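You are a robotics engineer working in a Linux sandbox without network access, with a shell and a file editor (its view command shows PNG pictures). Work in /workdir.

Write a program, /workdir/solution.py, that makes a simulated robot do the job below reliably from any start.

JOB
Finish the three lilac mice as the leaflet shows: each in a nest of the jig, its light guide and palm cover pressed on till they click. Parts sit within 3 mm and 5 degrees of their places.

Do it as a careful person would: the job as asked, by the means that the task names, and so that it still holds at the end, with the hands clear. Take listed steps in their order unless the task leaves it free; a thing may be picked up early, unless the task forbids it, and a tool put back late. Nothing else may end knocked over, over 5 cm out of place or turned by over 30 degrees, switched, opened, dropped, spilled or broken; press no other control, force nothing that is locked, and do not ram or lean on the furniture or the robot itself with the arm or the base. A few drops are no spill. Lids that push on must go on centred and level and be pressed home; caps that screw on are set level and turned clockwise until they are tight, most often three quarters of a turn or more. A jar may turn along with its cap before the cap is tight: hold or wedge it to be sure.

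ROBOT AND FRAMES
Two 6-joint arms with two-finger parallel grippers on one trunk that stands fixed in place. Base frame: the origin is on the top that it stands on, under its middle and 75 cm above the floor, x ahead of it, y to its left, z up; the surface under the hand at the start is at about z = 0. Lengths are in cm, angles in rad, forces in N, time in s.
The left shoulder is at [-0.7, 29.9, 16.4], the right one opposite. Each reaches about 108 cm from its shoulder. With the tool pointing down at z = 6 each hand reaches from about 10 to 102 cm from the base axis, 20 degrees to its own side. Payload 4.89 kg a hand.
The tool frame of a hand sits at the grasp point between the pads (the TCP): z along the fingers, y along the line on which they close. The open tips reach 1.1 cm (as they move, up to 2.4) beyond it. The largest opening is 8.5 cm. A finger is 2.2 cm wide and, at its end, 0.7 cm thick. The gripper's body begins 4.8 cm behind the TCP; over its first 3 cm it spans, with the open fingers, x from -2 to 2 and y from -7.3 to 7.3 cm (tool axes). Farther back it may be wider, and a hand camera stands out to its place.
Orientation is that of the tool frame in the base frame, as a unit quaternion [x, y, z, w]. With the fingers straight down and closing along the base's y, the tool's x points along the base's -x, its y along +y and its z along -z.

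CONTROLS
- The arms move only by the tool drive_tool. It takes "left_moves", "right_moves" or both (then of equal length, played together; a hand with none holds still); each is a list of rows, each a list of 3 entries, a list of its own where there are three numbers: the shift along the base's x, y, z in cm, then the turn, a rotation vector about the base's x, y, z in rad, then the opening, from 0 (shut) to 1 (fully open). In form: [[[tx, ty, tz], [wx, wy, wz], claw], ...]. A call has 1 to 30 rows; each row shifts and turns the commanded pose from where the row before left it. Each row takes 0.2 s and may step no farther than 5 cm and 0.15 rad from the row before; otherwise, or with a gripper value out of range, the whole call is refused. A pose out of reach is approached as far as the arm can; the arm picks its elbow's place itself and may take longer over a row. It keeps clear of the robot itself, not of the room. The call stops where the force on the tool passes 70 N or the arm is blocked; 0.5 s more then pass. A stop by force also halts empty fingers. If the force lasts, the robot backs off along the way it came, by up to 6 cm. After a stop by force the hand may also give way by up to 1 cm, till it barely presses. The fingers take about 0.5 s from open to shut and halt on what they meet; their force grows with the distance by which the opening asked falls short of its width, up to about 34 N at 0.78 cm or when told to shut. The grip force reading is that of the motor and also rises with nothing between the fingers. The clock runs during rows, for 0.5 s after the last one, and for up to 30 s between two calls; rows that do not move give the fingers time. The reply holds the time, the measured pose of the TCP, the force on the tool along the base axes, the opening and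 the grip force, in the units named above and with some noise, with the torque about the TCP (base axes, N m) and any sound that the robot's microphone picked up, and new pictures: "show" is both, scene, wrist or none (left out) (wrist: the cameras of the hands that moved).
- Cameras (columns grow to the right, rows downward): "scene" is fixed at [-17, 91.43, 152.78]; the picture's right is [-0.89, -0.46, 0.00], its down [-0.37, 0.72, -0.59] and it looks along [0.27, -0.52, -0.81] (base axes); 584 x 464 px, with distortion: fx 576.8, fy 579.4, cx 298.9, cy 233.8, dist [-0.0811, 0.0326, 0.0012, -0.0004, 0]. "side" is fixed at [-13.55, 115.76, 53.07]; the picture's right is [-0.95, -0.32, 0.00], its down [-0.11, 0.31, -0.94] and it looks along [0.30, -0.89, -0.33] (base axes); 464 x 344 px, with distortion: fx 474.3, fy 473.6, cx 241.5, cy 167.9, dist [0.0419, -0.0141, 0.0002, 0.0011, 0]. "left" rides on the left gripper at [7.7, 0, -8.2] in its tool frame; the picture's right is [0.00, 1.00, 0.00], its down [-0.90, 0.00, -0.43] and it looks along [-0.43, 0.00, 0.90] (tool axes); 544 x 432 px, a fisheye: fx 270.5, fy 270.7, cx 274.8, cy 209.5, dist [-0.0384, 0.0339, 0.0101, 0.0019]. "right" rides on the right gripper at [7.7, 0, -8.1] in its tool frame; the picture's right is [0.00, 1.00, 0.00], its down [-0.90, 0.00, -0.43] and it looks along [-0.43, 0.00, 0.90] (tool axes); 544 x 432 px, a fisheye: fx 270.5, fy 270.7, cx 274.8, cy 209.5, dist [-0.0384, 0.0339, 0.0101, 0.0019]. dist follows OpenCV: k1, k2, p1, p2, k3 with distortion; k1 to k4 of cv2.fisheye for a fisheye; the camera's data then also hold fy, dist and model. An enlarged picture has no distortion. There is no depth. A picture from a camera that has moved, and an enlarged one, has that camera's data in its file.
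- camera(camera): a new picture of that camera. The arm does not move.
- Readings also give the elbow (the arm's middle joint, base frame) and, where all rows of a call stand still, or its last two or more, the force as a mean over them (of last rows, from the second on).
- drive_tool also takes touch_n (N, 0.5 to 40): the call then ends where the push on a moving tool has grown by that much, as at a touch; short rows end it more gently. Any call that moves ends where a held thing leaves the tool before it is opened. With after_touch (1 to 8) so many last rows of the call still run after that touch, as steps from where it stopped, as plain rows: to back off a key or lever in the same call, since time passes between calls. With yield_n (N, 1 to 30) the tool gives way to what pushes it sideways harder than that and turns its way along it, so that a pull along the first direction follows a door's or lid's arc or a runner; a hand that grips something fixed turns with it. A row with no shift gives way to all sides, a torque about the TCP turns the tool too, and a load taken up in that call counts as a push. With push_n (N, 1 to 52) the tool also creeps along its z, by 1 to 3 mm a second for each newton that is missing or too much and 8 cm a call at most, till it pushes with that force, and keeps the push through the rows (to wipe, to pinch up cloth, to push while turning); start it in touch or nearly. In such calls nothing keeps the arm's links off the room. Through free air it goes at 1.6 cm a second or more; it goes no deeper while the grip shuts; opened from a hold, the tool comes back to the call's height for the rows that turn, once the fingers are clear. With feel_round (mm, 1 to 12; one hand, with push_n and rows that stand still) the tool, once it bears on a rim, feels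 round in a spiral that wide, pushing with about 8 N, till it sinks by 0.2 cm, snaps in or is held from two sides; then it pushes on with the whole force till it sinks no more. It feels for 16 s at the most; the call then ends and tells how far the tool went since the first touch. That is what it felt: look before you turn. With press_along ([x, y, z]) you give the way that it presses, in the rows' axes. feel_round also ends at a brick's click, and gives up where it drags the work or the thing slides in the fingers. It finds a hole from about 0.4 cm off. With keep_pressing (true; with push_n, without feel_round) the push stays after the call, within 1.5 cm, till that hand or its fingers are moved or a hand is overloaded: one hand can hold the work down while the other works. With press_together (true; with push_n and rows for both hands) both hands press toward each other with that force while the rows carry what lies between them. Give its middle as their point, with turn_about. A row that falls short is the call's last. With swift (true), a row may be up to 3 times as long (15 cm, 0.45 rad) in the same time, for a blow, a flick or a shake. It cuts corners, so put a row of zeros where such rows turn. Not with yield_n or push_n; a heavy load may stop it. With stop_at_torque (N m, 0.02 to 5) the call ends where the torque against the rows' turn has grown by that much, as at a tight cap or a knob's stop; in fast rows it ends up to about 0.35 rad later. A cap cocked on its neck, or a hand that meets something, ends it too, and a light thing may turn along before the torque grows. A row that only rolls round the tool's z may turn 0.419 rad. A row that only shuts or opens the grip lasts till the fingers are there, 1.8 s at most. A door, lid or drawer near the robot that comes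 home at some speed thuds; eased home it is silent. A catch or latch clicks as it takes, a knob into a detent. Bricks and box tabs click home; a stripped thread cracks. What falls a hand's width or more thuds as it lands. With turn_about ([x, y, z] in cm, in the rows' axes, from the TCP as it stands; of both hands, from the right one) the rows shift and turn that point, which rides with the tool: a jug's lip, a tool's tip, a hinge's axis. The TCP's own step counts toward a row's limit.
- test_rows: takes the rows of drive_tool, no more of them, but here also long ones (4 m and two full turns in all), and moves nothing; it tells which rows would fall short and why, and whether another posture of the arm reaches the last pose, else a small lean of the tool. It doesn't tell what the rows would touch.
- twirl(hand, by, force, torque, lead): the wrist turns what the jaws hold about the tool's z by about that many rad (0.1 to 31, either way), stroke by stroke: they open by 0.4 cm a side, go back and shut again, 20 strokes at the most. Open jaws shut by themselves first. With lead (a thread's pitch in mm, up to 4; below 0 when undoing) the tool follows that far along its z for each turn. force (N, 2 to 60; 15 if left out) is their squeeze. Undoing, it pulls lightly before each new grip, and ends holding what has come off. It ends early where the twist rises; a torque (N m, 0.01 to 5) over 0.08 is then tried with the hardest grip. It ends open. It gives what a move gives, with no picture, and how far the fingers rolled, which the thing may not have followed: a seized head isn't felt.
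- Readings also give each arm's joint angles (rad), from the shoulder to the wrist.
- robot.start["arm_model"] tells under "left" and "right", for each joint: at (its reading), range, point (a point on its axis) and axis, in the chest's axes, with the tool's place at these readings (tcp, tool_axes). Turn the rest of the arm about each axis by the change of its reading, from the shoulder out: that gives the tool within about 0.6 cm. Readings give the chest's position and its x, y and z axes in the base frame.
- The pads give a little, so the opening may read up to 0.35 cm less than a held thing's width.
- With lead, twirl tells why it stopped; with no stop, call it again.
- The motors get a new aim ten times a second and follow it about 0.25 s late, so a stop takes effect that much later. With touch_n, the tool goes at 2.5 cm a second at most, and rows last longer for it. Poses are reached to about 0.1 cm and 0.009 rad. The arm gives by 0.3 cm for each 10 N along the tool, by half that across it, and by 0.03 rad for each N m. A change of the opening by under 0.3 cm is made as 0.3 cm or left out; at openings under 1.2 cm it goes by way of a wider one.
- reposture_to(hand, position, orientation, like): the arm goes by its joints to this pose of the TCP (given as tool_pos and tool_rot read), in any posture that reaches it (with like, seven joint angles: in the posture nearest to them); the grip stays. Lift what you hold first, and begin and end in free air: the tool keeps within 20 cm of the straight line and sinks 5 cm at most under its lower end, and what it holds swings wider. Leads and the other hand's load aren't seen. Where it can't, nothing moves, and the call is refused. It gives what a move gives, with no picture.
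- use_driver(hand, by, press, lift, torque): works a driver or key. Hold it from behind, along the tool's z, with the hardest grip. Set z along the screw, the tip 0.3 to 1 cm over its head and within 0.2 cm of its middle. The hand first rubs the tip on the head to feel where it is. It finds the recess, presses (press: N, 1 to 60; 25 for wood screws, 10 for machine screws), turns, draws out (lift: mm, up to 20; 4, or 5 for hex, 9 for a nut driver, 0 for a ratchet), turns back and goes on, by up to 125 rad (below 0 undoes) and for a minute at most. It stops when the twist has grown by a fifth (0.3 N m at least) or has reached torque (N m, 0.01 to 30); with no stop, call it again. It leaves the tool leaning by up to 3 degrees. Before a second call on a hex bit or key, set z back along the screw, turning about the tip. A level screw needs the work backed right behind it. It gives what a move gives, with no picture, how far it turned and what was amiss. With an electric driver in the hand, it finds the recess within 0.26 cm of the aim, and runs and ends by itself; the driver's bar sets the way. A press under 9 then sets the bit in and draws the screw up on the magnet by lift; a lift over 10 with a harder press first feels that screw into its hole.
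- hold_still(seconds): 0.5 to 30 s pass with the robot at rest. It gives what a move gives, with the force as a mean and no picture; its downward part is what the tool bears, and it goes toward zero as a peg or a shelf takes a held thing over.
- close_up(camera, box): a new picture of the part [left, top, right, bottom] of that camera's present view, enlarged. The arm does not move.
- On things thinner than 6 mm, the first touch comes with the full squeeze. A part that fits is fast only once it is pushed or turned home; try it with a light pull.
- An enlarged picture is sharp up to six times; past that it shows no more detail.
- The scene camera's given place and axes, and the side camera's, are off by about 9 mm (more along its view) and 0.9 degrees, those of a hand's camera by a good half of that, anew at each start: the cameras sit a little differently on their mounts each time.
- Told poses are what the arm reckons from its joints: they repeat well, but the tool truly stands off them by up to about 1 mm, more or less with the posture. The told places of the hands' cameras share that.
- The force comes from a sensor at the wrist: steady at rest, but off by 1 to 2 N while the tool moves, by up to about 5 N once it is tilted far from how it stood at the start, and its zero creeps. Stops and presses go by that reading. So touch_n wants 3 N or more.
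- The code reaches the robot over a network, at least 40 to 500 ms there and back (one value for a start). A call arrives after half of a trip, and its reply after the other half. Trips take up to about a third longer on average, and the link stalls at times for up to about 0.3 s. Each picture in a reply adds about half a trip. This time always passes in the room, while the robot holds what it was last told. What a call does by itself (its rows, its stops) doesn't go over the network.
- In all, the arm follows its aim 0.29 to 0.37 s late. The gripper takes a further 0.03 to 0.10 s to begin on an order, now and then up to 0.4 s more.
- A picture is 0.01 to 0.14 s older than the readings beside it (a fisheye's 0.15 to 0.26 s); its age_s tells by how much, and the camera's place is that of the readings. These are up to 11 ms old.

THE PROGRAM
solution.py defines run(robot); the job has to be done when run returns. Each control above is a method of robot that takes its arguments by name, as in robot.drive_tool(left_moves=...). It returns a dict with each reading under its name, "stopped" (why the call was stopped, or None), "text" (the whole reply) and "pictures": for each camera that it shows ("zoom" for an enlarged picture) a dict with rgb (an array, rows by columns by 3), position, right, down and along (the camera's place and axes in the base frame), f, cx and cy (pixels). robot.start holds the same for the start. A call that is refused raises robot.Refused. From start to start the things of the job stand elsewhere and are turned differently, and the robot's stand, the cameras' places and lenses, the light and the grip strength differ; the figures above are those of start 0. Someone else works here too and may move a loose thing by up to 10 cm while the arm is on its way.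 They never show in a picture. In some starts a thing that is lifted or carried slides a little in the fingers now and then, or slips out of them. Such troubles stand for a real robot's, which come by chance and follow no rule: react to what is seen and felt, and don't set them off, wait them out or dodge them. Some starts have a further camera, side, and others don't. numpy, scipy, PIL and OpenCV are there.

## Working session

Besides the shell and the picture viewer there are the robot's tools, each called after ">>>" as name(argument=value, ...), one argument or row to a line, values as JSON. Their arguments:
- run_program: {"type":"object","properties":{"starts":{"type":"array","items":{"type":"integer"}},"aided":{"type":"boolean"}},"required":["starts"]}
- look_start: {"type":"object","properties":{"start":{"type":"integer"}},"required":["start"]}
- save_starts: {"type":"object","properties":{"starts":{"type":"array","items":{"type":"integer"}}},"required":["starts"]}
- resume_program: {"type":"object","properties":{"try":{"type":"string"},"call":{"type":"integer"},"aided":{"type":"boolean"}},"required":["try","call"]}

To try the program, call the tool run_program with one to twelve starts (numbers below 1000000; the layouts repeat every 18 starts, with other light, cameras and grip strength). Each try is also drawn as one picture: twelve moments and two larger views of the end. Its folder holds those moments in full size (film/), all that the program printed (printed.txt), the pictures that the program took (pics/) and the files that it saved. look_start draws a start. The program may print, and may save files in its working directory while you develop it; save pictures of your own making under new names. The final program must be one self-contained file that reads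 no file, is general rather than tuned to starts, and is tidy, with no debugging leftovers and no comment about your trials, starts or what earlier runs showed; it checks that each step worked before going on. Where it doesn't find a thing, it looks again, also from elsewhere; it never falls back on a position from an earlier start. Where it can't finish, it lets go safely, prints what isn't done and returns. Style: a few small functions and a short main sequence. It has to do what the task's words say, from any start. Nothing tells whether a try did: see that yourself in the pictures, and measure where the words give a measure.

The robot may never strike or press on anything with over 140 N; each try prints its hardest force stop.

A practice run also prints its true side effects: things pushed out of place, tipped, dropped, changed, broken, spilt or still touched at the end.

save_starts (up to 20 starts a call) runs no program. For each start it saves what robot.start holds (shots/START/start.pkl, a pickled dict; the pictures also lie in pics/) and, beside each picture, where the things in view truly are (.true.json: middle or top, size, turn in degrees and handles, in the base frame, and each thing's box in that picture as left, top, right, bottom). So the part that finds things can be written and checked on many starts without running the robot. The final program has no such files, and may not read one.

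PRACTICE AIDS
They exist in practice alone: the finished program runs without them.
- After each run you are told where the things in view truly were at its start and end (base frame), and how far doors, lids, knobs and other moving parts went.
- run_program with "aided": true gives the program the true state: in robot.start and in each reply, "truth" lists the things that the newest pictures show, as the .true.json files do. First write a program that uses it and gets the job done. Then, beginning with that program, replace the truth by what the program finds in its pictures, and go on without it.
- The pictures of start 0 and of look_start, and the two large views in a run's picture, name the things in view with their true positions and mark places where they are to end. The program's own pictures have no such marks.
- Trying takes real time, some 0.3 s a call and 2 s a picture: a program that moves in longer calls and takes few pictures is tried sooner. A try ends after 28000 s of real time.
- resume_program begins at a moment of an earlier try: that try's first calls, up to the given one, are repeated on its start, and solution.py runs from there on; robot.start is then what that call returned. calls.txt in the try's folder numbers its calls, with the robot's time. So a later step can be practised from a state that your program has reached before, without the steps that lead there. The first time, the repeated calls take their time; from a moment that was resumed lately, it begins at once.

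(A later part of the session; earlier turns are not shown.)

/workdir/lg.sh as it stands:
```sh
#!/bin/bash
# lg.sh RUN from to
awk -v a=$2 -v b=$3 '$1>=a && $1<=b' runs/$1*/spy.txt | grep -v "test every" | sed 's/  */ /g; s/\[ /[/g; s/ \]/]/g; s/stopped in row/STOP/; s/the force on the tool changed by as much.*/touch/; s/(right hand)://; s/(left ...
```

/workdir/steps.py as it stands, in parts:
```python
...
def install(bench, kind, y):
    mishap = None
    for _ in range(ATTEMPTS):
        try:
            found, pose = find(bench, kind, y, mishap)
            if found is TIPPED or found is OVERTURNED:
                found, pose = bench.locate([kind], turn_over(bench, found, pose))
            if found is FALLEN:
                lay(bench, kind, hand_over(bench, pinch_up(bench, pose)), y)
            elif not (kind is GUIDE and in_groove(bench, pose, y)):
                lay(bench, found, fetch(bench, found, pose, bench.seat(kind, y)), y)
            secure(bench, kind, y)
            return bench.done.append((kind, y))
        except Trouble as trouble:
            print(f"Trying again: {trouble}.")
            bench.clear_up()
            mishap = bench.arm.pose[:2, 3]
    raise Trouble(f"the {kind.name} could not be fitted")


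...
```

>>> run_program(
  starts=[358,359,360,361,362,363,364,365,367,368],
)

```text
start 358: the program ran to its end; ended at 1124 s after 655 calls; force stops 0; side effects: none; picture: runs/063_start358/film.png
truly, at the start (base frame, cm): bare lilac mouse middle [13.8, 0.6, 1.9], turned 149.0 degrees; bare lilac mouse middle [38.0, 27.1, 1.9], turned 159.0 degrees; bare lilac mouse middle [39.6, 48.7, 1.9], turned -53.0 degrees; pink light guide middle [28.8, -23.8, 1.6], turned -90.0 degrees; lilac palm cover middle [27.6, -34.0, 1.6], turned -96.0 degrees; pink light guide middle [37.0, -23.8, 1.6], turned -90.0 degrees; lilac palm cover middle [35.9, -32.4, 1.6], turned -92.0 degrees; pink light guide middle [45.2, -23.8, 1.6], turned -90.0 degrees; lilac palm cover middle [44.2, -33.5, 1.6], turned -105.0 degrees; leaflet middle [60.5, 7.1, 13.3], turned -74.0 degrees; right mouse button middle [40.6, 28.9, 2.7], turned to -0.0 degrees (shut 0.0, open 1.0); yellow speed button middle [38.3, 28.0, 3.4], slid to -0.0 (shut 0.0, open 0.1); scroll wheel middle [39.2, 30.3, 2.4], turned to -0.0 degrees (shut 0.0, open 360.0); left mouse button middle [37.2, 30.2, 2.7], turned to -0.0 degrees (shut 0.0, open 1.0); yellow scroll wheel middle [36.0, -69.5, 1.8], turned -90.0 degrees; brass weight middle [43.0, -70.0, 0.8], turned -90.0 degrees
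truly, at the end (base frame, cm): bare lilac mouse middle [37.6, 10.0, 2.9], turned -90.0 degrees; bare lilac mouse middle [37.7, -9.9, 2.9], turned -91.0 degrees; bare lilac mouse middle [37.7, 0.1, 2.9], turned -89.0 degrees; pink light guide middle [38.7, 10.0, 3.8], turned -90.0 degrees; lilac palm cover middle [41.5, 10.0, 3.4], turned -90.0 degrees; pink light guide middle [38.7, 0.1, 3.8], turned -89.0 degrees; lilac palm cover middle [41.5, 0.2, 3.4], turned -89.0 degrees; pink light guide middle [38.7, -10.0, 3.8], turned -91.0 degrees; lilac palm cover middle [41.5, -10.0, 3.4], turned -90.0 degrees; yellow speed button middle [36.7, 10.0, 4.4], slid to -0.0 (shut 0.0, open 0.1); right mouse button middle [35.0, 11.9, 3.7], turned to -0.0 degrees (shut 0.0, open 1.0); left mouse button middle [35.0, 8.2, 3.7], turned to -0.0 degrees (shut 0.0, open 1.0); yellow thumb button middle [36.4, 7.0, 3.2], slid to -0.0 (shut 0.0, open 0.1); yellow speed button middle [36.7, 0.1, 4.4], slid to -0.0 (shut 0.0, open 0.1); leaflet middle [60.5, 7.1, 13.3], turned -74.0 degrees; scroll wheel middle [34.2, 10.0, 3.4], turned to -0.0 degrees (shut 0.0, open 360.0)
truly, parts that move: right mouse button turns from 0 (shut) to 1 (open) degrees: -0 at the start, -0 to -0 on the way, -0 at the end; yellow speed button slides from 0 (shut) to 1 (open) mm: -0 at the start, -0 to -0 on the way, -0 at the end; scroll wheel turns from 0 (shut) to 360 (open) degrees: -0 at the start, -0 to -0 on the way, -0 at the end; left mouse button turns from 0 (shut) to 1 (open) degrees: -0 at the start, -0 to -0 on the way, -0 at the end; yellow thumb button slides from 0 (shut) to 1 (open) mm: -0 at the start, -0 to -0 on the way, -0 at the end; right mouse button turns from 0 (shut) to 1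 (open) degrees: -0 at the start, -0 to -0 on the way, -0 at the end; right mouse button turns from 0 (shut) to 1 (open) degrees: -0 at the start, -0 to -0 on the way, -0 at the end; right mouse button turns from 0 (shut) to 1 (open) degrees: -0 at the start, -0 to -0 on the way, -0 at the end
calls 655 pics 133 t 1123.8 real 805

start 359: the program ran to its end; ended at 1550 s after 787 calls; force stops 0; side effects: none; picture: runs/063_start359/film.png
truly, at the start (base frame, cm): bare lilac mouse middle [13.2, -8.8, 1.9], turned -7.0 degrees; bare lilac mouse middle [13.8, 26.4, 1.9], turned 74.0 degrees; bare lilac mouse middle [35.2, 46.3, 1.9], turned 66.0 degrees; pink light guide middle [23.8, -28.8, 1.6], turned -90.0 degrees; lilac palm cover middle [23.5, -39.0, 1.6], turned -92.0 degrees; pink light guide middle [32.0, -28.8, 1.6], turned -90.0 degrees; lilac palm cover middle [31.2, -37.1, 1.6], turned -94.0 degrees; pink light guide middle [40.2, -28.8, 1.6], turned -90.0 degrees; lilac palm cover middle [38.9, -39.1, 1.6], turned -88.0 degrees; leaflet middle [56.0, -9.3, 13.3], turned -81.0 degrees; brass weight middle [38.0, -75.0, 0.8], turned -90.0 degrees; yellow scroll wheel middle [31.0, -74.5, 1.8], turned -90.0 degrees; blue click switch middle [24.5, -73.5, 1.6], turned -90.0 degrees; green circuit board middle [31.6, -84.2, 2.1], turned -90.0 degrees; leaflet middle [55.9, -98.0, 13.3], turned -90.0 degrees; yellow thumb button middle [16.1, -10.5, 2.2], slid to -0.0 (shut 0.0, open 0.1)
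truly, at the end (base frame, cm): bare lilac mouse middle [32.7, 5.0, 2.9], turned -90.0 degrees; bare lilac mouse middle [32.7, -4.9, 2.9], turned -89.0 degrees; bare lilac mouse middle [32.7, -15.0, 2.9], turned -90.0 degrees; pink light guide middle [33.8, 5.0, 3.8], turned -90.0 degrees; lilac palm cover middle [36.6, 5.0, 3.4], turned -89.0 degrees; pink light guide middle [33.8, -4.9, 3.8], turned -89.0 degrees; lilac palm cover middle [36.6, -4.9, 3.4], turned -88.0 degrees; pink light guide middle [33.8, -15.0, 3.8], turned -90.0 degrees; lilac palm cover middle [36.6, -15.0, 3.4], turned -89.0 degrees; yellow speed button middle [31.8, 5.0, 4.4], slid to -0.0 (shut 0.0, open 0.1); right mouse button middle [30.1, 6.8, 3.7], turned to -0.0 degrees (shut 0.0, open 1.0); left mouse button middle [30.1, 3.1, 3.7], turned to -0.0 degrees (shut 0.0, open 1.0); yellow speed button middle [31.8, -4.9, 4.4], slid to -0.0 (shut 0.0, open 0.1); yellow thumb button middle [31.5, 1.9, 3.2], slid to -0.0 (shut 0.0, open 0.1); scroll wheel middle [29.3, 4.9, 3.4], turned to -0.0 degrees (shut 0.0, open 360.0); right mouse button middle [30.1, -3.1, 3.7], turned to -0.0 degrees (shut 0.0, open 1.0)
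truly, parts that move: yellow thumb button slides from 0 (shut) to 1 (open) mm: -0 at the start, -0 to -0 on the way, -0 at the end; left mouse button turns from 0 (shut) to 1 (open) degrees: -0 at the start, -0 to -0 on the way, -0 at the end; yellow speed button slides from 0 (shut) to 1 (open) mm: -0 at the start, -0 to -0 on the way, -0 at the end; right mouse button turns from 0 (shut) to 1 (open) degrees: -0 at the start, -0 to -0 on the way, -0 at the end; scroll wheel turns from 0 (shut) to 360 (open) degrees: -0 at the start, -0 to -0 on the way, -0 at the end; right mouse button turns from 0 (shut) to 1 (open) degrees: -0 at the start, -0 to -0 on the way, -0 at the end; right mouse button turns from 0 (shut) to 1 (open) degrees: -0 at the start, -0 to -0 on the way, -0 at the end; scroll wheel turns from 0 (shut) to 360 (open) degrees: -0 at the start, -0 to -0 on the way, -0 at the end
69 left : stopped in row 6 (left hand): held thing left
122 mouse is not between fingers.
calls 787 pics 150 t 1550.1 real 1080

start 360: the program ran to its end; ended at 1637 s after 809 calls; force stops 0; side effects: none; picture: runs/063_start360/film.png
truly, at the start (base frame, cm): bare lilac mouse middle [26.8, 18.0, 1.9], turned -22.0 degrees; bare lilac mouse middle [42.2, 19.2, 1.9], turned -19.0 degrees; bare lilac mouse middle [23.6, 35.3, 1.9], turned 176.0 degrees; pink light guide middle [28.8, -33.8, 1.6], turned -90.0 degrees; lilac palm cover middle [28.0, -43.6, 1.6], turned -89.0 degrees; pink light guide middle [37.0, -33.8, 1.6], turned -90.0 degrees; lilac palm cover middle [36.7, -42.6, 1.6], turned -92.0 degrees; pink light guide middle [45.2, -33.8, 1.6], turned -90.0 degrees; lilac palm cover middle [45.7, -42.6, 1.6], turned -82.0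 degrees; leaflet middle [65.3, -10.2, 13.3], turned -90.0 degrees; yellow thumb button middle [44.7, 17.0, 2.2], slid to -0.0 (shut 0.0, open 0.1); left mouse button middle [43.1, 16.1, 2.7], turned to -0.0 degrees (shut 0.0, open 1.0); yellow speed button middle [41.9, 18.3, 3.4], slid to -0.0 (shut 0.0, open 0.1); scroll wheel middle [41.1, 16.0, 2.4], turned to -0.0 degrees (shut 0.0, open 360.0); right mouse button middle [39.6, 17.3, 2.7], turned to -0.0 degrees (shut 0.0, open 1.0); yellow thumb button middle [29.2, 15.7, 2.2], slid to -0.0 (shut 0.0, open 0.1)
truly, at the end (base frame, cm): bare lilac mouse middle [37.7, -9.9, 2.9], turned -90.0 degrees; bare lilac mouse middle [37.6, -20.0, 2.9], turned -91.0 degrees; bare lilac mouse middle [37.6, 0.1, 2.9], turned -90.0 degrees; pink light guide middle [38.6, 0.1, 3.8], turned -90.0 degrees; lilac palm cover middle [41.5, -10.0, 3.4], turned -90.0 degrees; pink light guide middle [38.7, -9.9, 3.8], turned -90.0 degrees; lilac palm cover middle [41.5, -20.0, 3.4], turned -91.0 degrees; pink light guide middle [38.7, -20.0, 3.8], turned -91.0 degrees; lilac palm cover middle [21.1, -39.2, 1.0], turned 126.0 degrees; left mouse button middle [35.0, -21.8, 3.7], turned to -0.0 degrees (shut 0.0, open 1.0); yellow thumb button middle [36.4, -23.0, 3.2], slid to -0.0 (shut 0.0, open 0.1); scroll wheel middle [34.2, -19.9, 3.4], turned to -0.0 degrees (shut 0.0, open 360.0); yellow speed button middle [36.7, -20.0, 4.4], slid to -0.0 (shut 0.0, open 0.1); right mouse button middle [35.0, -18.1, 3.7], turned to -0.0 degrees (shut 0.0, open 1.0); yellow thumb button middle [36.4, -13.0, 3.2], slid to -0.0 (shut 0.0, open 0.1); left mouse button middle [35.0, -11.7, 3.7], turned to -0.0 degrees (shut 0.0, open 1.0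)
truly, parts that move: yellow thumb button slides from 0 (shut) to 1 (open) mm: -0 at the start, -0 to -0 on the way, -0 at the end; left mouse button turns from 0 (shut) to 1 (open) degrees: -0 at the start, -0 to -0 on the way, -0 at the end; yellow speed button slides from 0 (shut) to 1 (open) mm: -0 at the start, -0 to -0 on the way, -0 at the end; scroll wheel turns from 0 (shut) to 360 (open) degrees: -0 at the start, -0 to -0 on the way, -0 at the end; right mouse button turns from 0 (shut) to 1 (open) degrees: -0 at the start, -0 to -0 on the way, -0 at the end; right mouse button turns from 0 (shut) to 1 (open) degrees: -0 at the start, -0 to -0 on the way, -0 at the end; right mouse button turns from 0 (shut) to 1 (open) degrees: -0 at the start, -0 to -0 on the way, -0 at the end; right mouse button turns from 0 (shut) to 1 (open) degrees: -0 at the start, -0 to -0 on the way, -0 at the end
459 left : out of reach.
508 no palm cover was found.
523 left : out of reach.
618 no palm cover was found.
658 no palm cover was found.
676 right : out of reach.
692 left : out of reach.
708 right : out of reach.
724 left : out of reach.
741 right : out of reach.
757 left : out of reach.
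773 right : out of reach.
789 left : out of reach.
805 right : out of reach.
809 FAILED palm cover 10
calls 809 pics 149 t 1636.6 real 1073

start 361: the program ran to its end; ended at 1624 s after 904 calls; force stops 0; side effects: none; picture: runs/063_start361/film.png
truly, at the start (base frame, cm): bare lilac mouse middle [31.9, 17.0, 1.9], turned -62.0 degrees; bare lilac mouse middle [18.2, 31.6, 1.9], turned 66.0 degrees; bare lilac mouse middle [37.8, 37.4, 1.9], turned 176.0 degrees; pink light guide middle [23.8, -28.8, 1.6], turned -90.0 degrees; lilac palm cover middle [24.6, -37.3, 1.6], turned -87.0 degrees; pink light guide middle [32.0, -28.8, 1.6], turned -90.0 degrees; lilac palm cover middle [31.9, -37.4, 1.6], turned -93.0 degrees; pink light guide middle [40.2, -28.8, 1.6], turned -90.0 degrees; lilac palm cover middle [39.4, -38.0, 1.6], turned -83.0 degrees; leaflet middle [58.0, -9.9, 13.3], turned -82.0 degrees; yellow thumb button middle [32.3, 13.7, 2.2], slid to -0.0 (shut 0.0, open 0.1); yellow speed button middle [31.1, 16.5, 3.4], slid to -0.0 (shut 0.0, open 0.1); left mouse button middle [30.4, 14.1, 2.7], turned to -0.0 degrees (shut 0.0, open 1.0); scroll wheel middle [28.9, 15.3, 2.4], turned to -0.0 degrees (shut 0.0, open 360.0); right mouse button middle [28.7, 17.3, 2.7], turned to -0.0 degrees (shut 0.0, open 1.0)
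truly, at the end (base frame, cm): bare lilac mouse middle [32.7, -15.0, 2.9], turned -90.0 degrees; bare lilac mouse middle [32.7, 4.8, 2.9], turned -90.0 degrees; bare lilac mouse middle [32.7, -5.0, 2.9], turned -90.0 degrees; pink light guide middle [33.7, 4.8, 3.8], turned -90.0 degrees; lilac palm cover middle [36.6, -5.0, 3.4], turned -88.0 degrees; pink light guide middle [33.8, -5.0, 3.8], turned -89.0 degrees; lilac palm cover middle [36.6, -15.0, 3.4], turned -89.0 degrees; pink light guide middle [33.8, -15.0, 3.8], turned -89.0 degrees; lilac palm cover middle [36.5, 4.8, 3.4], turned -90.0 degrees; yellow speed button middle [31.7, 4.8, 4.4], slid to -0.0 (shut 0.0, open 0.1); left mouse button middle [30.0, 3.0, 3.7], turned to -0.0 degrees (shut 0.0, open 1.0); right mouse button middle [30.0, 6.6, 3.7], turned to -0.0 degrees (shut 0.0, open 1.0); yellow speed button middle [31.8, -5.0, 4.4], slid to -0.0 (shut 0.0, open 0.1); yellow thumb button middle [31.4, 1.7, 3.2], slid to -0.0 (shut 0.0, open 0.1); scroll wheel middle [29.2, 4.8, 3.4], turned to 0.1 degrees (shut 0.0, open 360.0); right mouse button middle [30.0, -3.2, 3.7], turned to -0.0 degrees (shut 0.0, open 1.0)
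truly, parts that move: yellow thumb button slides from 0 (shut) to 1 (open) mm: -0 at the start, -0 to -0 on the way, -0 at the end; yellow speed button slides from 0 (shut) to 1 (open) mm: -0 at the start, -0 to -0 on the way, -0 at the end; left mouse button turns from 0 (shut) to 1 (open) degrees: -0 at the start, -0 to -0 on the way, -0 at the end; scroll wheel turns from 0 (shut) to 360 (open) degrees: -0 at the start, -0 to 0.1 on the way, 0.1 at the end; right mouse button turns from 0 (shut) to 1 (open) degrees: -0 at the start, -0 to -0 on the way, -0 at the end; left mouse button turns from 0 (shut) to 1 (open) degrees: -0 at the start, -0 to -0 on the way, -0 at the end; left mouse button turns from 0 (shut) to 1 (open) degrees: -0 at the start, -0 to -0 on the way, -0 at the end; right mouse button turns from 0 (shut) to 1 (open) degrees: -0 at the start, -0 to -0 on the way, -0 at the end
68 left : stopped in row 6 (left hand): held thing left
151 right : stopped in row 6 (right hand): held thing le
597 no palm cover was found.
calls 904 pics 183 t 1623.6 real 1164

start 362: the program ran to its end; ended at 1319 s after 763 calls; force stops 0; side effects: none; picture: runs/063_start362/film.png
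truly, at the start (base frame, cm): bare lilac mouse middle [13.8, 1.0, 1.9], turned -28.0 degrees; bare lilac mouse middle [30.1, 35.3, 1.9], turned -69.0 degrees; bare lilac mouse middle [49.9, 48.2, 1.9], turned 154.0 degrees; pink light guide middle [28.8, -23.8, 1.6], turned -90.0 degrees; lilac palm cover middle [29.3, -33.8, 1.6], turned -95.0 degrees; pink light guide middle [37.0, -23.8, 1.6], turned -90.0 degrees; lilac palm cover middle [36.9, -34.3, 1.6], turned -87.0 degrees; pink light guide middle [45.2, -23.8, 1.6], turned -90.0 degrees; lilac palm cover middle [45.9, -33.3, 1.6], turned -92.0 degrees; leaflet middle [65.5, -10.6, 13.3], turned -96.0 degrees; brass weight middle [43.0, -70.0, 0.8], turned -90.0 degrees
truly, at the end (base frame, cm): bare lilac mouse middle [37.7, 0.0, 2.9], turned -89.0 degrees; bare lilac mouse middle [37.7, -10.0, 2.9], turned -91.0 degrees; bare lilac mouse middle [37.7, 9.9, 2.9], turned -90.0 degrees; pink light guide middle [38.8, 9.9, 3.8], turned -90.0 degrees; lilac palm cover middle [41.6, 9.9, 3.4], turned -90.0 degrees; pink light guide middle [38.7, 0.0, 3.8], turned -90.0 degrees; lilac palm cover middle [41.5, 0.0, 3.4], turned -89.0 degrees; pink light guide middle [38.8, -10.0, 3.8], turned -91.0 degrees; lilac palm cover middle [41.5, -10.0, 3.4], turned -90.0 degrees; yellow speed button middle [36.7, 9.9, 4.4], slid to -0.0 (shut 0.0, open 0.1); right mouse button middle [35.0, 11.8, 3.7], turned to -0.0 degrees (shut 0.0, open 1.0); left mouse button middle [35.0, 8.1, 3.7], turned to -0.0 degrees (shut 0.0, open 1.0); yellow thumb button middle [36.4, 6.8, 3.2], slid to -0.0 (shut 0.0, open 0.1); yellow speed button middle [36.7, 0.0, 4.4], slid to -0.0 (shut 0.0, open 0.1); scroll wheel middle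 [34.2, 9.9, 3.4], turned to -0.0 degrees (shut 0.0, open 360.0); right mouse button middle [35.0, 1.8, 3.7], turned to -0.0 degrees (shut 0.0, open 1.0)
truly, parts that move: yellow speed button slides from 0 (shut) to 1 (open) mm: -0 at the start, -0 to -0 on the way, -0 at the end; left mouse button turns from 0 (shut) to 1 (open) degrees: -0 at the start, -0 to -0 on the way, -0 at the end; right mouse button turns from 0 (shut) to 1 (open) degrees: -0 at the start, -0 to -0 on the way, -0 at the end; yellow thumb button slides from 0 (shut) to 1 (open) mm: -0 at the start, -0 to -0 on the way, -0 at the end; scroll wheel turns from 0 (shut) to 360 (open) degrees: -0 at the start, -0 to -0 on the way, -0 at the end; left mouse button turns from 0 (shut) to 1 (open) degrees: -0 at the start, -0 to -0 on the way, -0 at the end; left mouse button turns from 0 (shut) to 1 (open) degrees: -0 at the start, -0 to -0 on the way, -0 at the end; scroll wheel turns from 0 (shut) to 360 (open) degrees: -0 at the start, -0 to -0 on the way, -0 at the end
calls 763 pics 155 t 1318.7 real 927

start 363: the program ran to its end; ended at 1638 s after 866 calls; force stops 0; side effects: none; picture: runs/063_start363/film.png
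truly, at the start (base frame, cm): bare lilac mouse middle [21.3, 15.9, 1.9], turned -54.0 degrees; bare lilac mouse middle [24.4, 29.7, 1.9], turned -86.0 degrees; bare lilac mouse middle [44.5, 42.4, 1.9], turned -91.0 degrees; pink light guide middle [23.8, -28.8, 1.6], turned -90.0 degrees; lilac palm cover middle [23.7, -39.3, 1.6], turned -95.0 degrees; pink light guide middle [32.0, -28.8, 1.6], turned -90.0 degrees; lilac palm cover middle [32.2, -39.0, 1.6], turned -92.0 degrees; pink light guide middle [40.2, -28.8, 1.6], turned -90.0 degrees; lilac palm cover middle [40.5, -38.0, 1.6], turned -76.0 degrees; leaflet middle [55.9, 6.8, 13.3], turned -90.0 degrees
truly, at the end (base frame, cm): bare lilac mouse middle [32.7, -5.2, 2.9], turned -90.0 degrees; bare lilac mouse middle [32.7, -14.9, 2.9], turned -91.0 degrees; bare lilac mouse middle [32.7, 5.2, 2.9], turned -89.0 degrees; pink light guide middle [33.8, 5.2, 3.8], turned -89.0 degrees; lilac palm cover middle [36.6, 5.2, 3.4], turned -90.0 degrees; pink light guide middle [33.8, -5.2, 3.8], turned -90.0 degrees; lilac palm cover middle [36.5, -5.2, 3.4], turned -89.0 degrees; pink light guide middle [33.8, -14.9, 3.8], turned -91.0 degrees; lilac palm cover middle [36.6, -15.0, 3.4], turned -90.0 degrees; yellow speed button middle [31.7, 5.2, 4.4], slid to -0.0 (shut 0.0, open 0.1); left mouse button middle [30.1, 3.3, 3.7], turned to -0.0 degrees (shut 0.0, open 1.0); right mouse button middle [30.0, 7.0, 3.7], turned to -0.0 degrees (shut 0.0, open 1.0); yellow thumb button middle [31.5, 2.1, 3.2], slid to -0.0 (shut 0.0, open 0.1); scroll wheel middle [29.3, 5.1, 3.4], turned to 0.1 degrees (shut 0.0, open 360.0); leaflet middle [55.9, 6.8, 13.3], turned -90.0 degrees; yellow speed button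 middle [31.7, -5.2, 4.4], slid to -0.0 (shut 0.0, open 0.1)
truly, parts that move: yellow speed button slides from 0 (shut) to 1 (open) mm: -0 at the start, -0 to -0 on the way, -0 at the end; left mouse button turns from 0 (shut) to 1 (open) degrees: -0 at the start, -0 to -0 on the way, -0 at the end; right mouse button turns from 0 (shut) to 1 (open) degrees: -0 at the start, -0 to -0 on the way, -0 at the end; scroll wheel turns from 0 (shut) to 360 (open) degrees: -0 at the start, -0 to 1.3 on the way, 0.1 at the end; yellow thumb button slides from 0 (shut) to 1 (open) mm: -0 at the start, -0 to 0.1 on the way, -0 at the end; right mouse button turns from 0 (shut) to 1 (open) degrees: -0 at the start, -0 to -0 on the way, -0 at the end; right mouse button turns from 0 (shut) to 1 (open) degrees: -0 at the start, -0 to -0 on the way, -0 at the end; left mouse button turns from 0 (shut) to 1 (open) degrees: -0 at the start, -0 to -0 on the way, -0 at the end
463 tipped palm cover is not between fingers.
564 no palm cover was found.
603 no palm cover was found.
calls 866 pics 184 t 1638.3 real 1157

start 364: the program ran to its end; ended at 1164 s after 685 calls; force stops 0; side effects: none; picture: runs/063_start364/film.png
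truly, at the start (base frame, cm): bare lilac mouse middle [30.3, 33.0, 1.9], turned -107.0 degrees; bare lilac mouse middle [13.9, 3.5, 1.9], turned 29.0 degrees; bare lilac mouse middle [38.4, 47.7, 1.9], turned -143.0 degrees; pink light guide middle [28.8, -23.8, 1.6], turned -90.0 degrees; lilac palm cover middle [28.7, -34.3, 1.6], turned -95.0 degrees; pink light guide middle [37.0, -23.8, 1.6], turned -90.0 degrees; lilac palm cover middle [36.8, -34.5, 1.6], turned -89.0 degrees; pink light guide middle [45.2, -23.8, 1.6], turned -90.0 degrees; lilac palm cover middle [44.5, -33.2, 1.6], turned -87.0 degrees; leaflet middle [65.6, 0.2, 13.3], turned -88.0 degrees; yellow speed button middle [29.4, 33.2, 3.4], slid to -0.0 (shut 0.0, open 0.1); yellow speed button middle [37.8, 48.5, 3.4], slid to -0.0 (shut 0.0, open 0.1); yellow thumb button middle [28.2, 30.4, 2.2], slid to -0.0 (shut 0.0, open 0.1); yellow thumb button middle [35.2, 46.8, 2.2], slid to -0.0 (shut 0.0, open 0.1); right mouse button middle [28.3, 35.5, 2.7], turned to -0.0 degrees (shut 0.0, open 1.0); right mouse button middle [38.2, 50.9, 2.7], turned to -0.0 degrees (shut 0.0, open 1.0)
truly, at the end (base frame, cm): bare lilac mouse middle [37.6, -9.9, 2.9], turned -90.0 degrees; bare lilac mouse middle [37.6, 10.0, 2.9], turned -90.0 degrees; bare lilac mouse middle [37.6, 0.0, 2.9], turned -90.0 degrees; pink light guide middle [38.7, 10.0, 3.8], turned -90.0 degrees; lilac palm cover middle [41.5, 10.0, 3.4], turned -90.0 degrees; pink light guide middle [38.7, 0.0, 3.8], turned -90.0 degrees; lilac palm cover middle [41.5, 0.0, 3.4], turned -91.0 degrees; pink light guide middle [38.7, -9.9, 3.8], turned -90.0 degrees; lilac palm cover middle [41.5, -9.9, 3.4], turned -90.0 degrees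; yellow speed button middle [36.7, 10.0, 4.4], slid to -0.0 (shut 0.0, open 0.1); left mouse button middle [35.0, 8.2, 3.7], turned to -0.0 degrees (shut 0.0, open 1.0); right mouse button middle [35.0, 11.9, 3.7], turned to -0.0 degrees (shut 0.0, open 1.0); yellow thumb button middle [36.4, 7.0, 3.2], slid to -0.0 (shut 0.0, open 0.1); yellow speed button middle [36.7, 0.0, 4.4], slid to -0.0 (shut 0.0, open 0.1); scroll wheel middle [34.2, 10.0, 3.4], turned to -0.0 degrees (shut 0.0, open 360.0); right mouse button middle [35.0, 1.9, 3.7], turned to -0.0 degrees (shut 0.0, open 1.0)
truly, parts that move: yellow speed button slides from 0 (shut) to 1 (open) mm: -0 at the start, -0 to -0 on the way, -0 at the end; yellow thumb button slides from 0 (shut) to 1 (open) mm: -0 at the start, -0 to -0 on the way, -0 at the end; right mouse button turns from 0 (shut) to 1 (open) degrees: -0 at the start, -0 to -0 on the way, -0 at the end; right mouse button turns from 0 (shut) to 1 (open) degrees: -0 at the start, -0 to -0 on the way, -0 at the end; left mouse button turns from 0 (shut) to 1 (open) degrees: -0 at the start, -0 to -0 on the way, -0 at the end; scroll wheel turns from 0 (shut) to 360 (open) degrees: -0 at the start, -0 to -0 on the way, -0 at the end; left mouse button turns from 0 (shut) to 1 (open) degrees: -0 at the start, -0 to -0 on the way, -0 at the end; right mouse button turns from 0 (shut) to 1 (open) degrees: -0 at the start, -0 to -0 on the way, -0 at the end
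497 palm cover is not there.
calls 685 pics 132 t 1164.3 real 825

start 365: the program ran to its end; ended at 1953 s after 1002 calls; force stops 0; side effects: none; picture: runs/063_start365/film.png
truly, at the start (base frame, cm): bare lilac mouse middle [23.6, 20.2, 1.9], turned 101.0 degrees; bare lilac mouse middle [48.1, 22.2, 1.9], turned -77.0 degrees; bare lilac mouse middle [29.8, 38.5, 1.9], turned -84.0 degrees; pink light guide middle [23.8, -23.8, 1.6], turned -90.0 degrees; lilac palm cover middle [22.5, -34.0, 1.6], turned -95.0 degrees; pink light guide middle [32.0, -23.8, 1.6], turned -90.0 degrees; lilac palm cover middle [32.5, -33.3, 1.6], turned -87.0 degrees; pink light guide middle [40.2, -23.8, 1.6], turned -90.0 degrees; lilac palm cover middle [40.7, -34.1, 1.6], turned -83.0 degrees; leaflet middle [59.1, -6.7, 13.3], turned -95.0 degrees; yellow thumb button middle [47.5, 18.9, 2.2], slid to -0.0 (shut 0.0, open 0.1); yellow speed button middle [47.1, 22.0, 3.4], slid to -0.0 (shut 0.0, open 0.1); left mouse button middle [45.9, 19.8, 2.7], turned to -0.0 degrees (shut 0.0, open 1.0); scroll wheel middle [44.7, 21.4, 2.4], turned to -0.0 degrees (shut 0.0, open 360.0); right mouse button middle [45.1, 23.4, 2.7], turned to -0.0 degrees (shut 0.0, open 1.0); right mouse button middle [26.5, 18.9, 2.7], turned to -0.0 degrees (shut 0.0, open 1.0)
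truly, at the end (base frame, cm): bare lilac mouse middle [32.6, 10.2, 2.9], turned -89.0 degrees; bare lilac mouse middle [32.6, 0.1, 2.9], turned -89.0 degrees; bare lilac mouse middle [32.7, -10.2, 2.9], turned -90.0 degrees; pink light guide middle [33.7, 10.2, 3.8], turned -89.0 degrees; lilac palm cover middle [36.4, 10.2, 3.4], turned -89.0 degrees; pink light guide middle [33.7, 0.1, 3.8], turned -90.0 degrees; lilac palm cover middle [36.5, 0.1, 3.4], turned -89.0 degrees; pink light guide middle [33.8, -10.2, 3.8], turned -90.0 degrees; lilac palm cover middle [36.6, -10.2, 3.4], turned -90.0 degrees; yellow speed button middle [31.6, 10.2, 4.4], slid to -0.0 (shut 0.0, open 0.1); right mouse button middle [29.9, 12.0, 3.7], turned to -0.0 degrees (shut 0.0, open 1.0); left mouse button middle [30.0, 8.3, 3.7], turned to -0.0 degrees (shut 0.0, open 1.0); yellow thumb button middle [31.4, 7.1, 3.2], slid to -0.0 (shut 0.0, open 0.1); scroll wheel middle [29.1, 10.1, 3.4], turned to -0.0 degrees (shut 0.0, open 360.0); yellow speed button middle [31.7, 0.0, 4.4], slid to -0.0 (shut 0.0, open 0.1); right mouse button middle [30.0, 1.9, 3.7], turned to -0.0 degrees (shut 0.0, open 1.0)
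truly, parts that move: yellow thumb button slides from 0 (shut) to 1 (open) mm: -0 at the start, -0 to -0 on the way, -0 at the end; yellow speed button slides from 0 (shut) to 1 (open) mm: -0 at the start, -0 to -0 on the way, -0 at the end; left mouse button turns from 0 (shut) to 1 (open) degrees: -0 at the start, -0 to -0 on the way, -0 at the end; scroll wheel turns from 0 (shut) to 360 (open) degrees: -0 at the start, -0.5 to 0.1 on the way, -0 at the end; right mouse button turns from 0 (shut) to 1 (open) degrees: -0 at the start, -0 to -0 on the way, -0 at the end; right mouse button turns from 0 (shut) to 1 (open) degrees: -0 at the start, -0 to -0 on the way, -0 at the end; right mouse button turns from 0 (shut) to 1 (open) degrees: -0 at the start, -0 to 1.4 on the way, -0 at the end; right mouse button turns from 0 (shut) to 1 (open) degrees: -0 at the start, -0 to -0 on the way, -0 at the end
95 left : stopped in row 6 (left hand): held thing left
480 tipped palm cover is not between fingers.
515 tipped palm cover is not between fingers.
589 palm cover lies askew.
658 no palm cover was found.
698 no palm cover was found.
852 no palm cover was found.
calls 1002 pics 219 t 1952.6 real 1390

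start 367: the program ran to its end; ended at 1631 s after 832 calls; force stops 0; side effects: none; picture: runs/063_start367/film.png
truly, at the start (base frame, cm): bare lilac mouse middle [26.9, 20.9, 1.9], turned 124.0 degrees; bare lilac mouse middle [53.9, 21.6, 1.9], turned 19.0 degrees; bare lilac mouse middle [23.0, 40.0, 1.9], turned 96.0 degrees; pink light guide middle [23.8, -28.8, 1.6], turned -90.0 degrees; lilac palm cover middle [23.5, -37.1, 1.6], turned -86.0 degrees; pink light guide middle [32.0, -28.8, 1.6], turned -90.0 degrees; lilac palm cover middle [32.9, -37.2, 1.6], turned -89.0 degrees; pink light guide middle [40.2, -28.8, 1.6], turned -90.0 degrees; lilac palm cover middle [40.6, -38.5, 1.6], turned -82.0 degrees; leaflet middle [58.7, -10.1, 13.3], turned -81.0 degrees; right mouse button middle [53.1, 18.5, 2.7], turned to -0.0 degrees (shut 0.0, open 1.0); scroll wheel middle [55.0, 18.3, 2.4], turned to -0.0 degrees (shut 0.0, open 360.0); yellow speed button middle [54.2, 20.7, 3.4], slid to -0.0 (shut 0.0, open 0.1); left mouse button middle [56.5, 19.7, 2.7], turned to -0.0 degrees (shut 0.0, open 1.0); right mouse button middle [30.1, 20.8, 2.7], turned to -0.0 degrees (shut 0.0, open 1.0)
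truly, at the end (base frame, cm): bare lilac mouse middle [32.7, -14.8, 2.9], turned -90.0 degrees; bare lilac mouse middle [32.7, -5.0, 2.9], turned -88.0 degrees; bare lilac mouse middle [32.7, 5.0, 2.9], turned -89.0 degrees; pink light guide middle [33.8, 5.0, 3.8], turned -89.0 degrees; lilac palm cover middle [36.6, 5.0, 3.4], turned -89.0 degrees; pink light guide middle [33.7, -5.0, 3.8], turned -88.0 degrees; lilac palm cover middle [36.5, -4.9, 3.4], turned -88.0 degrees; pink light guide middle [33.7, -14.8, 3.8], turned -90.0 degrees; lilac palm cover middle [36.5, -14.8, 3.4], turned -89.0 degrees; yellow speed button middle [31.8, 5.0, 4.4], slid to -0.0 (shut 0.0, open 0.1); right mouse button middle [30.1, 6.8, 3.7], turned to -0.0 degrees (shut 0.0, open 1.0); left mouse button middle [30.1, 3.1, 3.7], turned to -0.0 degrees (shut 0.0, open 1.0); yellow thumb button middle [31.5, 1.9, 3.2], slid to -0.0 (shut 0.0, open 0.1); scroll wheel middle [29.3, 4.9, 3.4], turned to -0.0 degrees (shut 0.0, open 360.0); yellow speed button middle [31.7, -5.0, 4.4], slid to -0.0 (shut 0.0, open 0.1); right mouse button middle [30.0, -3.2, 3.7], turned to -0.0 degrees (shut 0.0, open 1.0)
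truly, parts that move: right mouse button turns from 0 (shut) to 1 (open) degrees: -0 at the start, -0 to -0 on the way, -0 at the end; scroll wheel turns from 0 (shut) to 360 (open) degrees: -0 at the start, -0 to -0 on the way, -0 at the end; yellow speed button slides from 0 (shut) to 1 (open) mm: -0 at the start, -0 to -0 on the way, -0 at the end; left mouse button turns from 0 (shut) to 1 (open) degrees: -0 at the start, -0 to -0 on the way, -0 at the end; right mouse button turns from 0 (shut) to 1 (open) degrees: -0 at the start, -0 to -0 on the way, -0 at the end; right mouse button turns from 0 (shut) to 1 (open) degrees: -0 at the start, -0 to -0 on the way, -0 at the end; yellow thumb button slides from 0 (shut) to 1 (open) mm: -0 at the start, -0 to 0.5 on the way, -0 at the end; scroll wheel turns from 0 (shut) to 360 (open) degrees: -0 at the start, -0 to -0 on the way, -0 at the end
98 left : stopped in row 9 (left hand): held thing left
119 left : stopped in row 5 (left hand): held thing left
723 palm cover is not there.
calls 832 pics 167 t 1631.2 real 1137

start 368: the program ran to its end; ended at 1850 s after 988 calls; force stops 0; side effects: none; picture: runs/063_start368/film.png
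truly, at the start (base frame, cm): bare lilac mouse middle [9.9, 24.9, 1.9], turned -47.0 degrees; bare lilac mouse middle [32.8, 61.5, 1.9], turned -82.0 degrees; bare lilac mouse middle [14.9, 72.9, 1.9], turned -47.0 degrees; pink light guide middle [23.8, 1.2, 1.6], turned -90.0 degrees; lilac palm cover middle [24.1, -8.0, 1.6], turned -93.0 degrees; pink light guide middle [32.0, 1.2, 1.6], turned -90.0 degrees; lilac palm cover middle [31.3, -7.7, 1.6], turned -90.0 degrees; pink light guide middle [40.2, 1.2, 1.6], turned -90.0 degrees; lilac palm cover middle [41.2, -7.2, 1.6], turned -88.0 degrees; yellow thumb button middle [32.0, 58.3, 2.2], slid to -0.0 (shut 0.0, open 0.1); yellow speed button middle [31.8, 61.3, 3.4], slid to -0.0 (shut 0.0, open 0.1); left mouse button middle [30.4, 59.3, 2.7], turned to -0.0 degrees (shut 0.0, open 1.0); leaflet middle [58.0, 24.2, 13.3], turned -88.0 degrees; scroll wheel middle [29.4, 61.0, 2.4], turned to -0.0 degrees (shut 0.0, open 360.0); right mouse button middle [29.9, 62.9, 2.7], turned to -0.0 degrees (shut 0.0, open 1.0); yellow thumb button middle [11.1, 21.8, 2.2], slid to -0.0 (shut 0.0, open 0.1)
truly, at the end (base frame, cm): bare lilac mouse middle [32.7, 35.0, 2.9], turned -90.0 degrees; bare lilac mouse middle [32.7, 14.8, 2.9], turned -90.0 degrees; bare lilac mouse middle [32.7, 25.0, 2.9], turned -90.0 degrees; pink light guide middle [33.7, 35.0, 3.8], turned -90.0 degrees; lilac palm cover middle [36.6, 25.0, 3.4], turned -91.0 degrees; pink light guide middle [33.8, 25.0, 3.8], turned -90.0 degrees; lilac palm cover middle [20.7, 46.1, 2.5], turned 51.0 degrees; pink light guide middle [33.8, 14.8, 3.8], turned -90.0 degrees; lilac palm cover middle [36.6, 14.8, 3.4], turned -90.0 degrees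; right mouse button middle [30.0, 36.8, 3.7], turned to -0.0 degrees (shut 0.0, open 1.0); yellow speed button middle [31.7, 35.0, 4.4], slid to -0.0 (shut 0.0, open 0.1); scroll wheel middle [29.2, 35.0, 3.4], turned to -0.0 degrees (shut 0.0, open 360.0); left mouse button middle [30.0, 33.2, 3.7], turned to -0.0 degrees (shut 0.0, open 1.0); yellow thumb button middle [31.4, 31.9, 3.2], slid to -0.0 (shut 0.0, open 0.1); right mouse button middle [30.1, 26.8, 3.7], turned to -0.0 degrees (shut 0.0, open 1.0); yellow speed button middle [31.7, 25.0, 4.4], slid to -0.0 (shut 0.0, open 0.1)
truly, parts that move: yellow thumb button slides from 0 (shut) to 1 (open) mm: -0 at the start, -0 to -0 on the way, -0 at the end; yellow speed button slides from 0 (shut) to 1 (open) mm: -0 at the start, -0 to -0 on the way, -0 at the end; left mouse button turns from 0 (shut) to 1 (open) degrees: -0 at the start, -0 to -0 on the way, -0 at the end; scroll wheel turns from 0 (shut) to 360 (open) degrees: -0 at the start, -0 to -0 on the way, -0 at the end; right mouse button turns from 0 (shut) to 1 (open) degrees: -0 at the start, -0 to 1.4 on the way, -0 at the end; left mouse button turns from 0 (shut) to 1 (open) degrees: -0 at the start, -0 to -0 on the way, -0 at the end; left mouse button turns from 0 (shut) to 1 (open) degrees: -0 at the start, -0 to -0 on the way, -0 at the end; right mouse button turns from 0 (shut) to 1 (open) degrees: -0 at the start, -0 to -0 on the way, -0 at the end
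578 palm cover did not click.
647 no palm cover was found.
819 left : out of reach.
915 right : out of reach.
934 left : out of reach.
950 right : out of reach.
968 left : out of reach.
984 right : out of reach.
988 FAILED palm cover 10
calls 988 pics 198 t 1850.4 real 1348
```

```bash
cd /workdir; for s in 360 368; do echo == $s; ./lg.sh 063_start$s 400 1000 130 | grep -E " [RI] |PRINT|STOP|ITEM|DROP|M pick" | cut -c1-135 | awk '!/touch$/' | sed 's/Trying again: //' | head -n 62; done
```

```text
== 360
405 DROP [-2.1 0. 9.4]
405 PRINT INJECTED.
418 R l tipped #83 m=[0.18 0.53] at [18.3 -12.86 2.86 -4.71 -70.71 16.89]
419 R l tipped #84 m=[0.33 0.97] at [17.11 -13.18 1.17 -161.24 24.57 -174.67]
426 I #86 m=0.97 at [17.08 -13.21 1.06 -161.13 24.22 -174.45] up -0.41
430 M pick_up l cover #88 m=1.00 at [17.08 -13.2 1.06 -161.01] d [-0. 0.01 0. 0.01 -1.27 -0.04]
433 M pick_up l cover #89 m=1.00 at [17.09 -13.22 1.02 -161.11] d [0.01 -0.01 0.04 0.01 0.86 0.1]
449 M pick_up l cover #90 m=0.97 at [39.93 27.95 1.02 -136.79] d [0.16 -0. 0.12 1.64 0.11 -4.91]
452 M pick_up l cover #91 m=0.97 at [39.92 27.9 1.04 -136.94] d [0.03 -0.03 -0.04 0.15 0.18 -0.06]
459 PRINT the left arm did not arrive: out of reach.
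472 R l tipped #93 m=[0.75 0.97] at [39.76 28.01 1.27 -137.17 24.51 173.75]
479 I #95 m=0.96 at [39.81 27.89 1. -136.97 24.36 174.91] up -0.41
483 M pick_up l cover #97 m=0.97 at [39.79 27.93 1.03 -137.18] d [-0.02 0.05 -0.02 0.24 0.56 -0.58]
486 M pick_up l cover #98 m=0.88 at [39.74 27.87 1. -138.37] d [0.08 -0.01 -0.01 1.05 -0.45 0.72]
508 PRINT no palm cover was found.
523 PRINT the left arm did not arrive: out of reach.
532 R l palm c #100 m=[0.98 0.97] at [40. 29.75 1.3 -92.86 -8.91 -0.27]
536 M pick_up l cover #101 m=1.00 at [40.02 29.72 1.2 -92.75] d [0.01 0.03 -0.11 0.12 0.29 0.33]
539 M pick_up l cover #102 m=1.00 at [40. 29.7 1.2 -92.85] d [0.02 -0.02 -0.01 -0.11 -0.14 0.02]
546 DROP [3.5 0. 8.8]
546 PRINT INJECTED.
557 M pick_up l cover #104 m=0.95 at [41.83 -9.67 3.22 -7.94] d [-0.01 0.01 -0. -0.06 0.07 -0.23]
560 M pick_up l cover #105 m=0.83 at [41.84 -9.7 3.21 -8.6] d [0.01 -0.02 -0.01 -0.69 -0.19 -0.21]
591 ITEM palm cover 10
597 R l palm c #112 m=[0.56] NONE at [21.55 -39.29 2.02 34.85 -0.75 0.38]
601 R l palm c #114 m=[0.54] NONE at [21.32 -39.49 1.84 47.94 -13.26 3.45]
605 R l palm c #116 m=[0.6] NONE at [21.28 -39.97 1.3 56.16 -15.63 2.72]
609 R l palm c #118 m=[0.38] NONE at [21.58 -39.01 1.82 54.75 -5.57 9.34]
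618 PRINT no palm cover was found.
658 PRINT no palm cover was found.
670 R l tipped #131 m=[0.59 0.88] at [21.22 -38.8 1.29 38.52 23.67 -173.87]
676 PRINT the right arm did not arrive: out of reach.
685 R r tipped #133 m=[0.78 0.97] at [21.12 -39.11 1.26 38. 24.61 -174.99]
692 PRINT the left arm did not arrive: out of reach.
702 R l tipped #135 m=[0.54 0.98] at [21.18 -38.97 1.26 38.21 24.32 -173.79]
708 PRINT the right arm did not arrive: out of reach.
717 R r tipped #137 m=[0.75 0.97] at [21.15 -39.19 1.16 37.77 24.8 -176.67]
724 PRINT the left arm did not arrive: out of reach.
734 R l tipped #139 m=[0.5 0.75] at [22.28 -39.22 3.04 5.44 21.73 2.32]
735 R l tipped #140 m=[0.56 0.98] at [21.18 -39. 1.26 38.15 24.38 -173.85]
741 PRINT the right arm did not arrive: out of reach.
750 R r tipped #142 m=[0.82 0.97] at [21.13 -39.17 1.18 37.77 24.75 -176.56]
757 PRINT the left arm did not arrive: out of reach.
767 R l tipped #144 m=[0.46 1.] at [21.21 -39.01 1.26 38.15 24.39 -174.06]
773 PRINT the right arm did not arrive: out of reach.
782 R r tipped #146 m=[0.73 0.97] at [21.13 -39.17 1.22 37.79 24.75 -176.6]
789 PRINT the left arm did not arrive: out of reach.
799 R l tipped #148 m=[0.54 0.98] at [21.21 -38.99 1.32 38.17 24.34 -173.81]
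805 PRINT the right arm did not arrive: out of reach.
809 PRINT FAILED palm cover 10
== 368
401 M pick_up l cover #83 m=1.00 at [40.07 64.71 1.16 -90.19] d [0. 0.03 -0.12 0.1 0.18 0.31]
404 M pick_up l cover #84 m=1.00 at [40.04 64.7 1.16 -90.26] d [0.01 -0.03 -0. -0.06 -0.02 0.08]
436 ITEM palm cover 0
441 R l palm c #91 m=[1.] at [31.33 -7.67 1.57 0.36 -9.2 0.06]
445 M pick_up l cover #92 m=1.00 at [31.33 -7.72 1.56 0.4] d [-0. -0.05 -0.02 0.04 0.23 0.01]
448 M pick_up l cover #93 m=1.00 at [31.31 -7.74 1.55 0.39] d [-0.03 -0.02 -0.01 -0.01 0.1 -0.04]
454 DROP [-0. 0. 9.5]
454 PRINT INJECTED.
466 R l tipped #96 m=[0.32 0.6] at [33.23 19.54 2.46 -44.5 21.37 9.31]
467 R l tipped #97 m=[0.28 0.62] at [30.96 19.58 3.57 -123.22 29.24 5.3]
468 R l tipped #98 m=[0.37 0.64] at [30.89 19.6 3.01 -129.97 30.87 2.33]
469 R l tipped #99 m=[0.2 0.99] at [24.14 -7.94 1.51 -2.99 -8.85 0.31]
476 I #101 m=1.00 at [24.15 -7.98 1.5 -3.12 -9.35 0.] up 0.16
480 M pick_up l cover #103 m=1.00 at [24.12 -8.01 1.58 -3.01] d [-0.01 -0.02 0.09 0.1 0.42 0.15]
483 M pick_up l cover #104 m=1.00 at [24.12 -8.01 1.54 -3.03] d [-0. -0. -0.04 -0.02 -0.01 -0.04]
490 DROP [-0. -3.3 9.5]
490 PRINT INJECTED.
502 R l palm c #107 m=[0.47 0.47] NONE at [33.06 16.92 1.54 -81.69 7.87 0.65]
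503 R l tipped #108 m=[0.27 0.42] NONE at [31.95 20.8 4.06 88.8 52.48 -3.84]
504 R l tipped #109 m=[0.38 0.68] at [34.5 18.53 3.76 7.37 36.13 14.21]
508 R l tipped #111 m=[0.26 0.34] NONE at [31.79 20.52 1.83 -126.58 28.55 -173.85]
509 R l tipped #112 m=[0.2 0.42] NONE at [31.96 19.17 3.63 -81.12 39.69 22.26]
513 R l tipped #114 m=[0.24 0.47] NONE at [34.78 19.92 2.33 18.04 -78.76 157.32]
514 R l tipped #115 m=[0.35 0.85] at [31.95 17.94 6.02 -78.74 -14.76 19.35]
519 l 4 t 923.5 p [31.99, 19.88, 4.29] F [-1.3, -0.1, 1.3] w 6.23 g 0.1 STOP 4  the held thing left the tool; the commanded pose i
521 l 4 t 926.5 p [32.0, 19.88, 4.31] F [-1.4, -0.2, 1.6] w 5.89 g 1.9 STOP 4  the held thing left the tool; the commanded pose is
523 PRINT the palm cover has to be set down first.
536 R l palm c #117 m=[1. 1.] at [11.57 16.29 1.3 131.47 -9.51 -0.28]
540 M pick_up l cover #118 m=0.98 at [11.47 16.26 1.2 131.64] d [0.03 0.1 -0.1 0.17 0.57 0.17]
543 M pick_up l cover #119 m=0.98 at [11.47 16.25 1.16 131.62] d [-0.02 0. -0.04 -0.02 0.64 -0.04]
578 PRINT the palm cover did not click.
589 M pick_up l cover #125 m=0.97 at [36.79 24.7 3.12 -0.64] d [0.04 -0.03 -0.06 -0.23 0.16 0.3]
592 M pick_up l cover #126 m=0.86 at [36.57 24.71 3.22 -0.53] d [-0.2 0.01 0.12 0.48 -2.97 -1.9]
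621 ITEM palm cover 10
632 R l palm c #135 m=[0.26] NONE at [31.12 19.75 1.94 148.17 -18.13 -0.86]
637 R l palm c #137 m=[0.3] NONE at [30.95 19.17 1.97 -93.16 -15.62 4.83]
641 R l palm c #139 m=[0.29] NONE at [31.69 18.89 2.22 -95.13 -19.4 -2.41]
647 PRINT no palm cover was found.
656 R l tipped #143 m=[0.27 0.41] NONE at [29.42 19.64 3.04 -128.18 42.8 19.82]
660 R l tipped #145 m=[0.36 0.43] NONE at [31.49 20.3 3.58 52.26 -14.28 -21.95]
664 R l tipped #147 m=[0.24 0.64] at [31.35 20.28 4.18 47.74 -35.64 -5.9]
665 R l tipped #148 m=[0.32 0.4] NONE at [33.29 20.64 2.81 15.42 34.48 3.71]
666 R l tipped #149 m=[0.31 0.62] at [31.35 20.29 4.21 47.83 -36.18 -5.98]
677 l 4 t 1196.4 p [31.27, 19.98, 4.57] F [-1.0, 0.4, 3.8] w 3.65 g 1.8 heard: click, click STOP 2  the held thing left the tool; 
681 l 4 t 1202.9 p [31.09, 20.03, 4.8] F [-1.1, 0.0, 4.1] w 2.58 g 0.9 STOP 2  the held thing left the tool; the commanded pose is
683 PRINT the palm cover has to be set down first.
685 l 5 t 1209.2 p [31.05, 20.03, 10.36] F [-1.2, -0.1, 0.1] w 2.13 g 0.0 STOP 3  the held thing left the tool; the commanded pose
693 R l tipped #151 m=[0.18 0.97] at [24.67 19.3 2.1 4.32 24.59 173.95]
708 PRINT the palm cover has to be set down first.
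717 R l tipped #153 m=[0.16 0.8] at [23.75 18.75 3.61 -16.47 18.61 11.07]
724 I #155 m=0.92 at [22.91 19.29 1.97 4.14 23.37 174.55] up -0.40
728 M pick_up l cover #157 m=0.97 at [22.88 19.28 2. 3.86] d [-0.04 0.01 -0.01 0.24 -0.2 0.01]
731 M pick_up l cover #158 m=0.97 at [22.91 19.27 1.98 3.83] d [0.03 0.01 0.01 0.04 0.03 -0.01]
749 M pick_up l cover #159 m=0.97 at [39.98 62.95 1.02 -137.08] d [0.12 -0.01 0.15 1.9 0.19 -4.67]
752 M pick_up l cover #160 m=0.90 at [39.93 62.92 0.96 -138.65] d [0.07 0. 0.03 1.41 -0.34 0.88]
770 R l palm c #162 m=[1.] at [39.99 64.51 1.31 -90.54 -9. -0.16]
774 M pick_up l cover #163 m=0.98 at [40.04 64.42 1.17 -90.38] d [0.06 0.05 -0.15 0.16 0.06 0.06]
777 M pick_up l cover #164 m=0.98 at [40.02 64.43 1.14 -90.45] d [-0.01 -0.02 -0.03 -0.07 0.52 0.05]
784 DROP [-0. 10. 9.5]
784 PRINT INJECTED.
797 R l tipped #167 m=[0.24 0.97] at [29.21 48.87 2.44 66.22 -89.31 54.81]
804 I #169 m=0.96 at [29.21 48.86 2.4 37.29 -88.28 83.59] up 1.00
```

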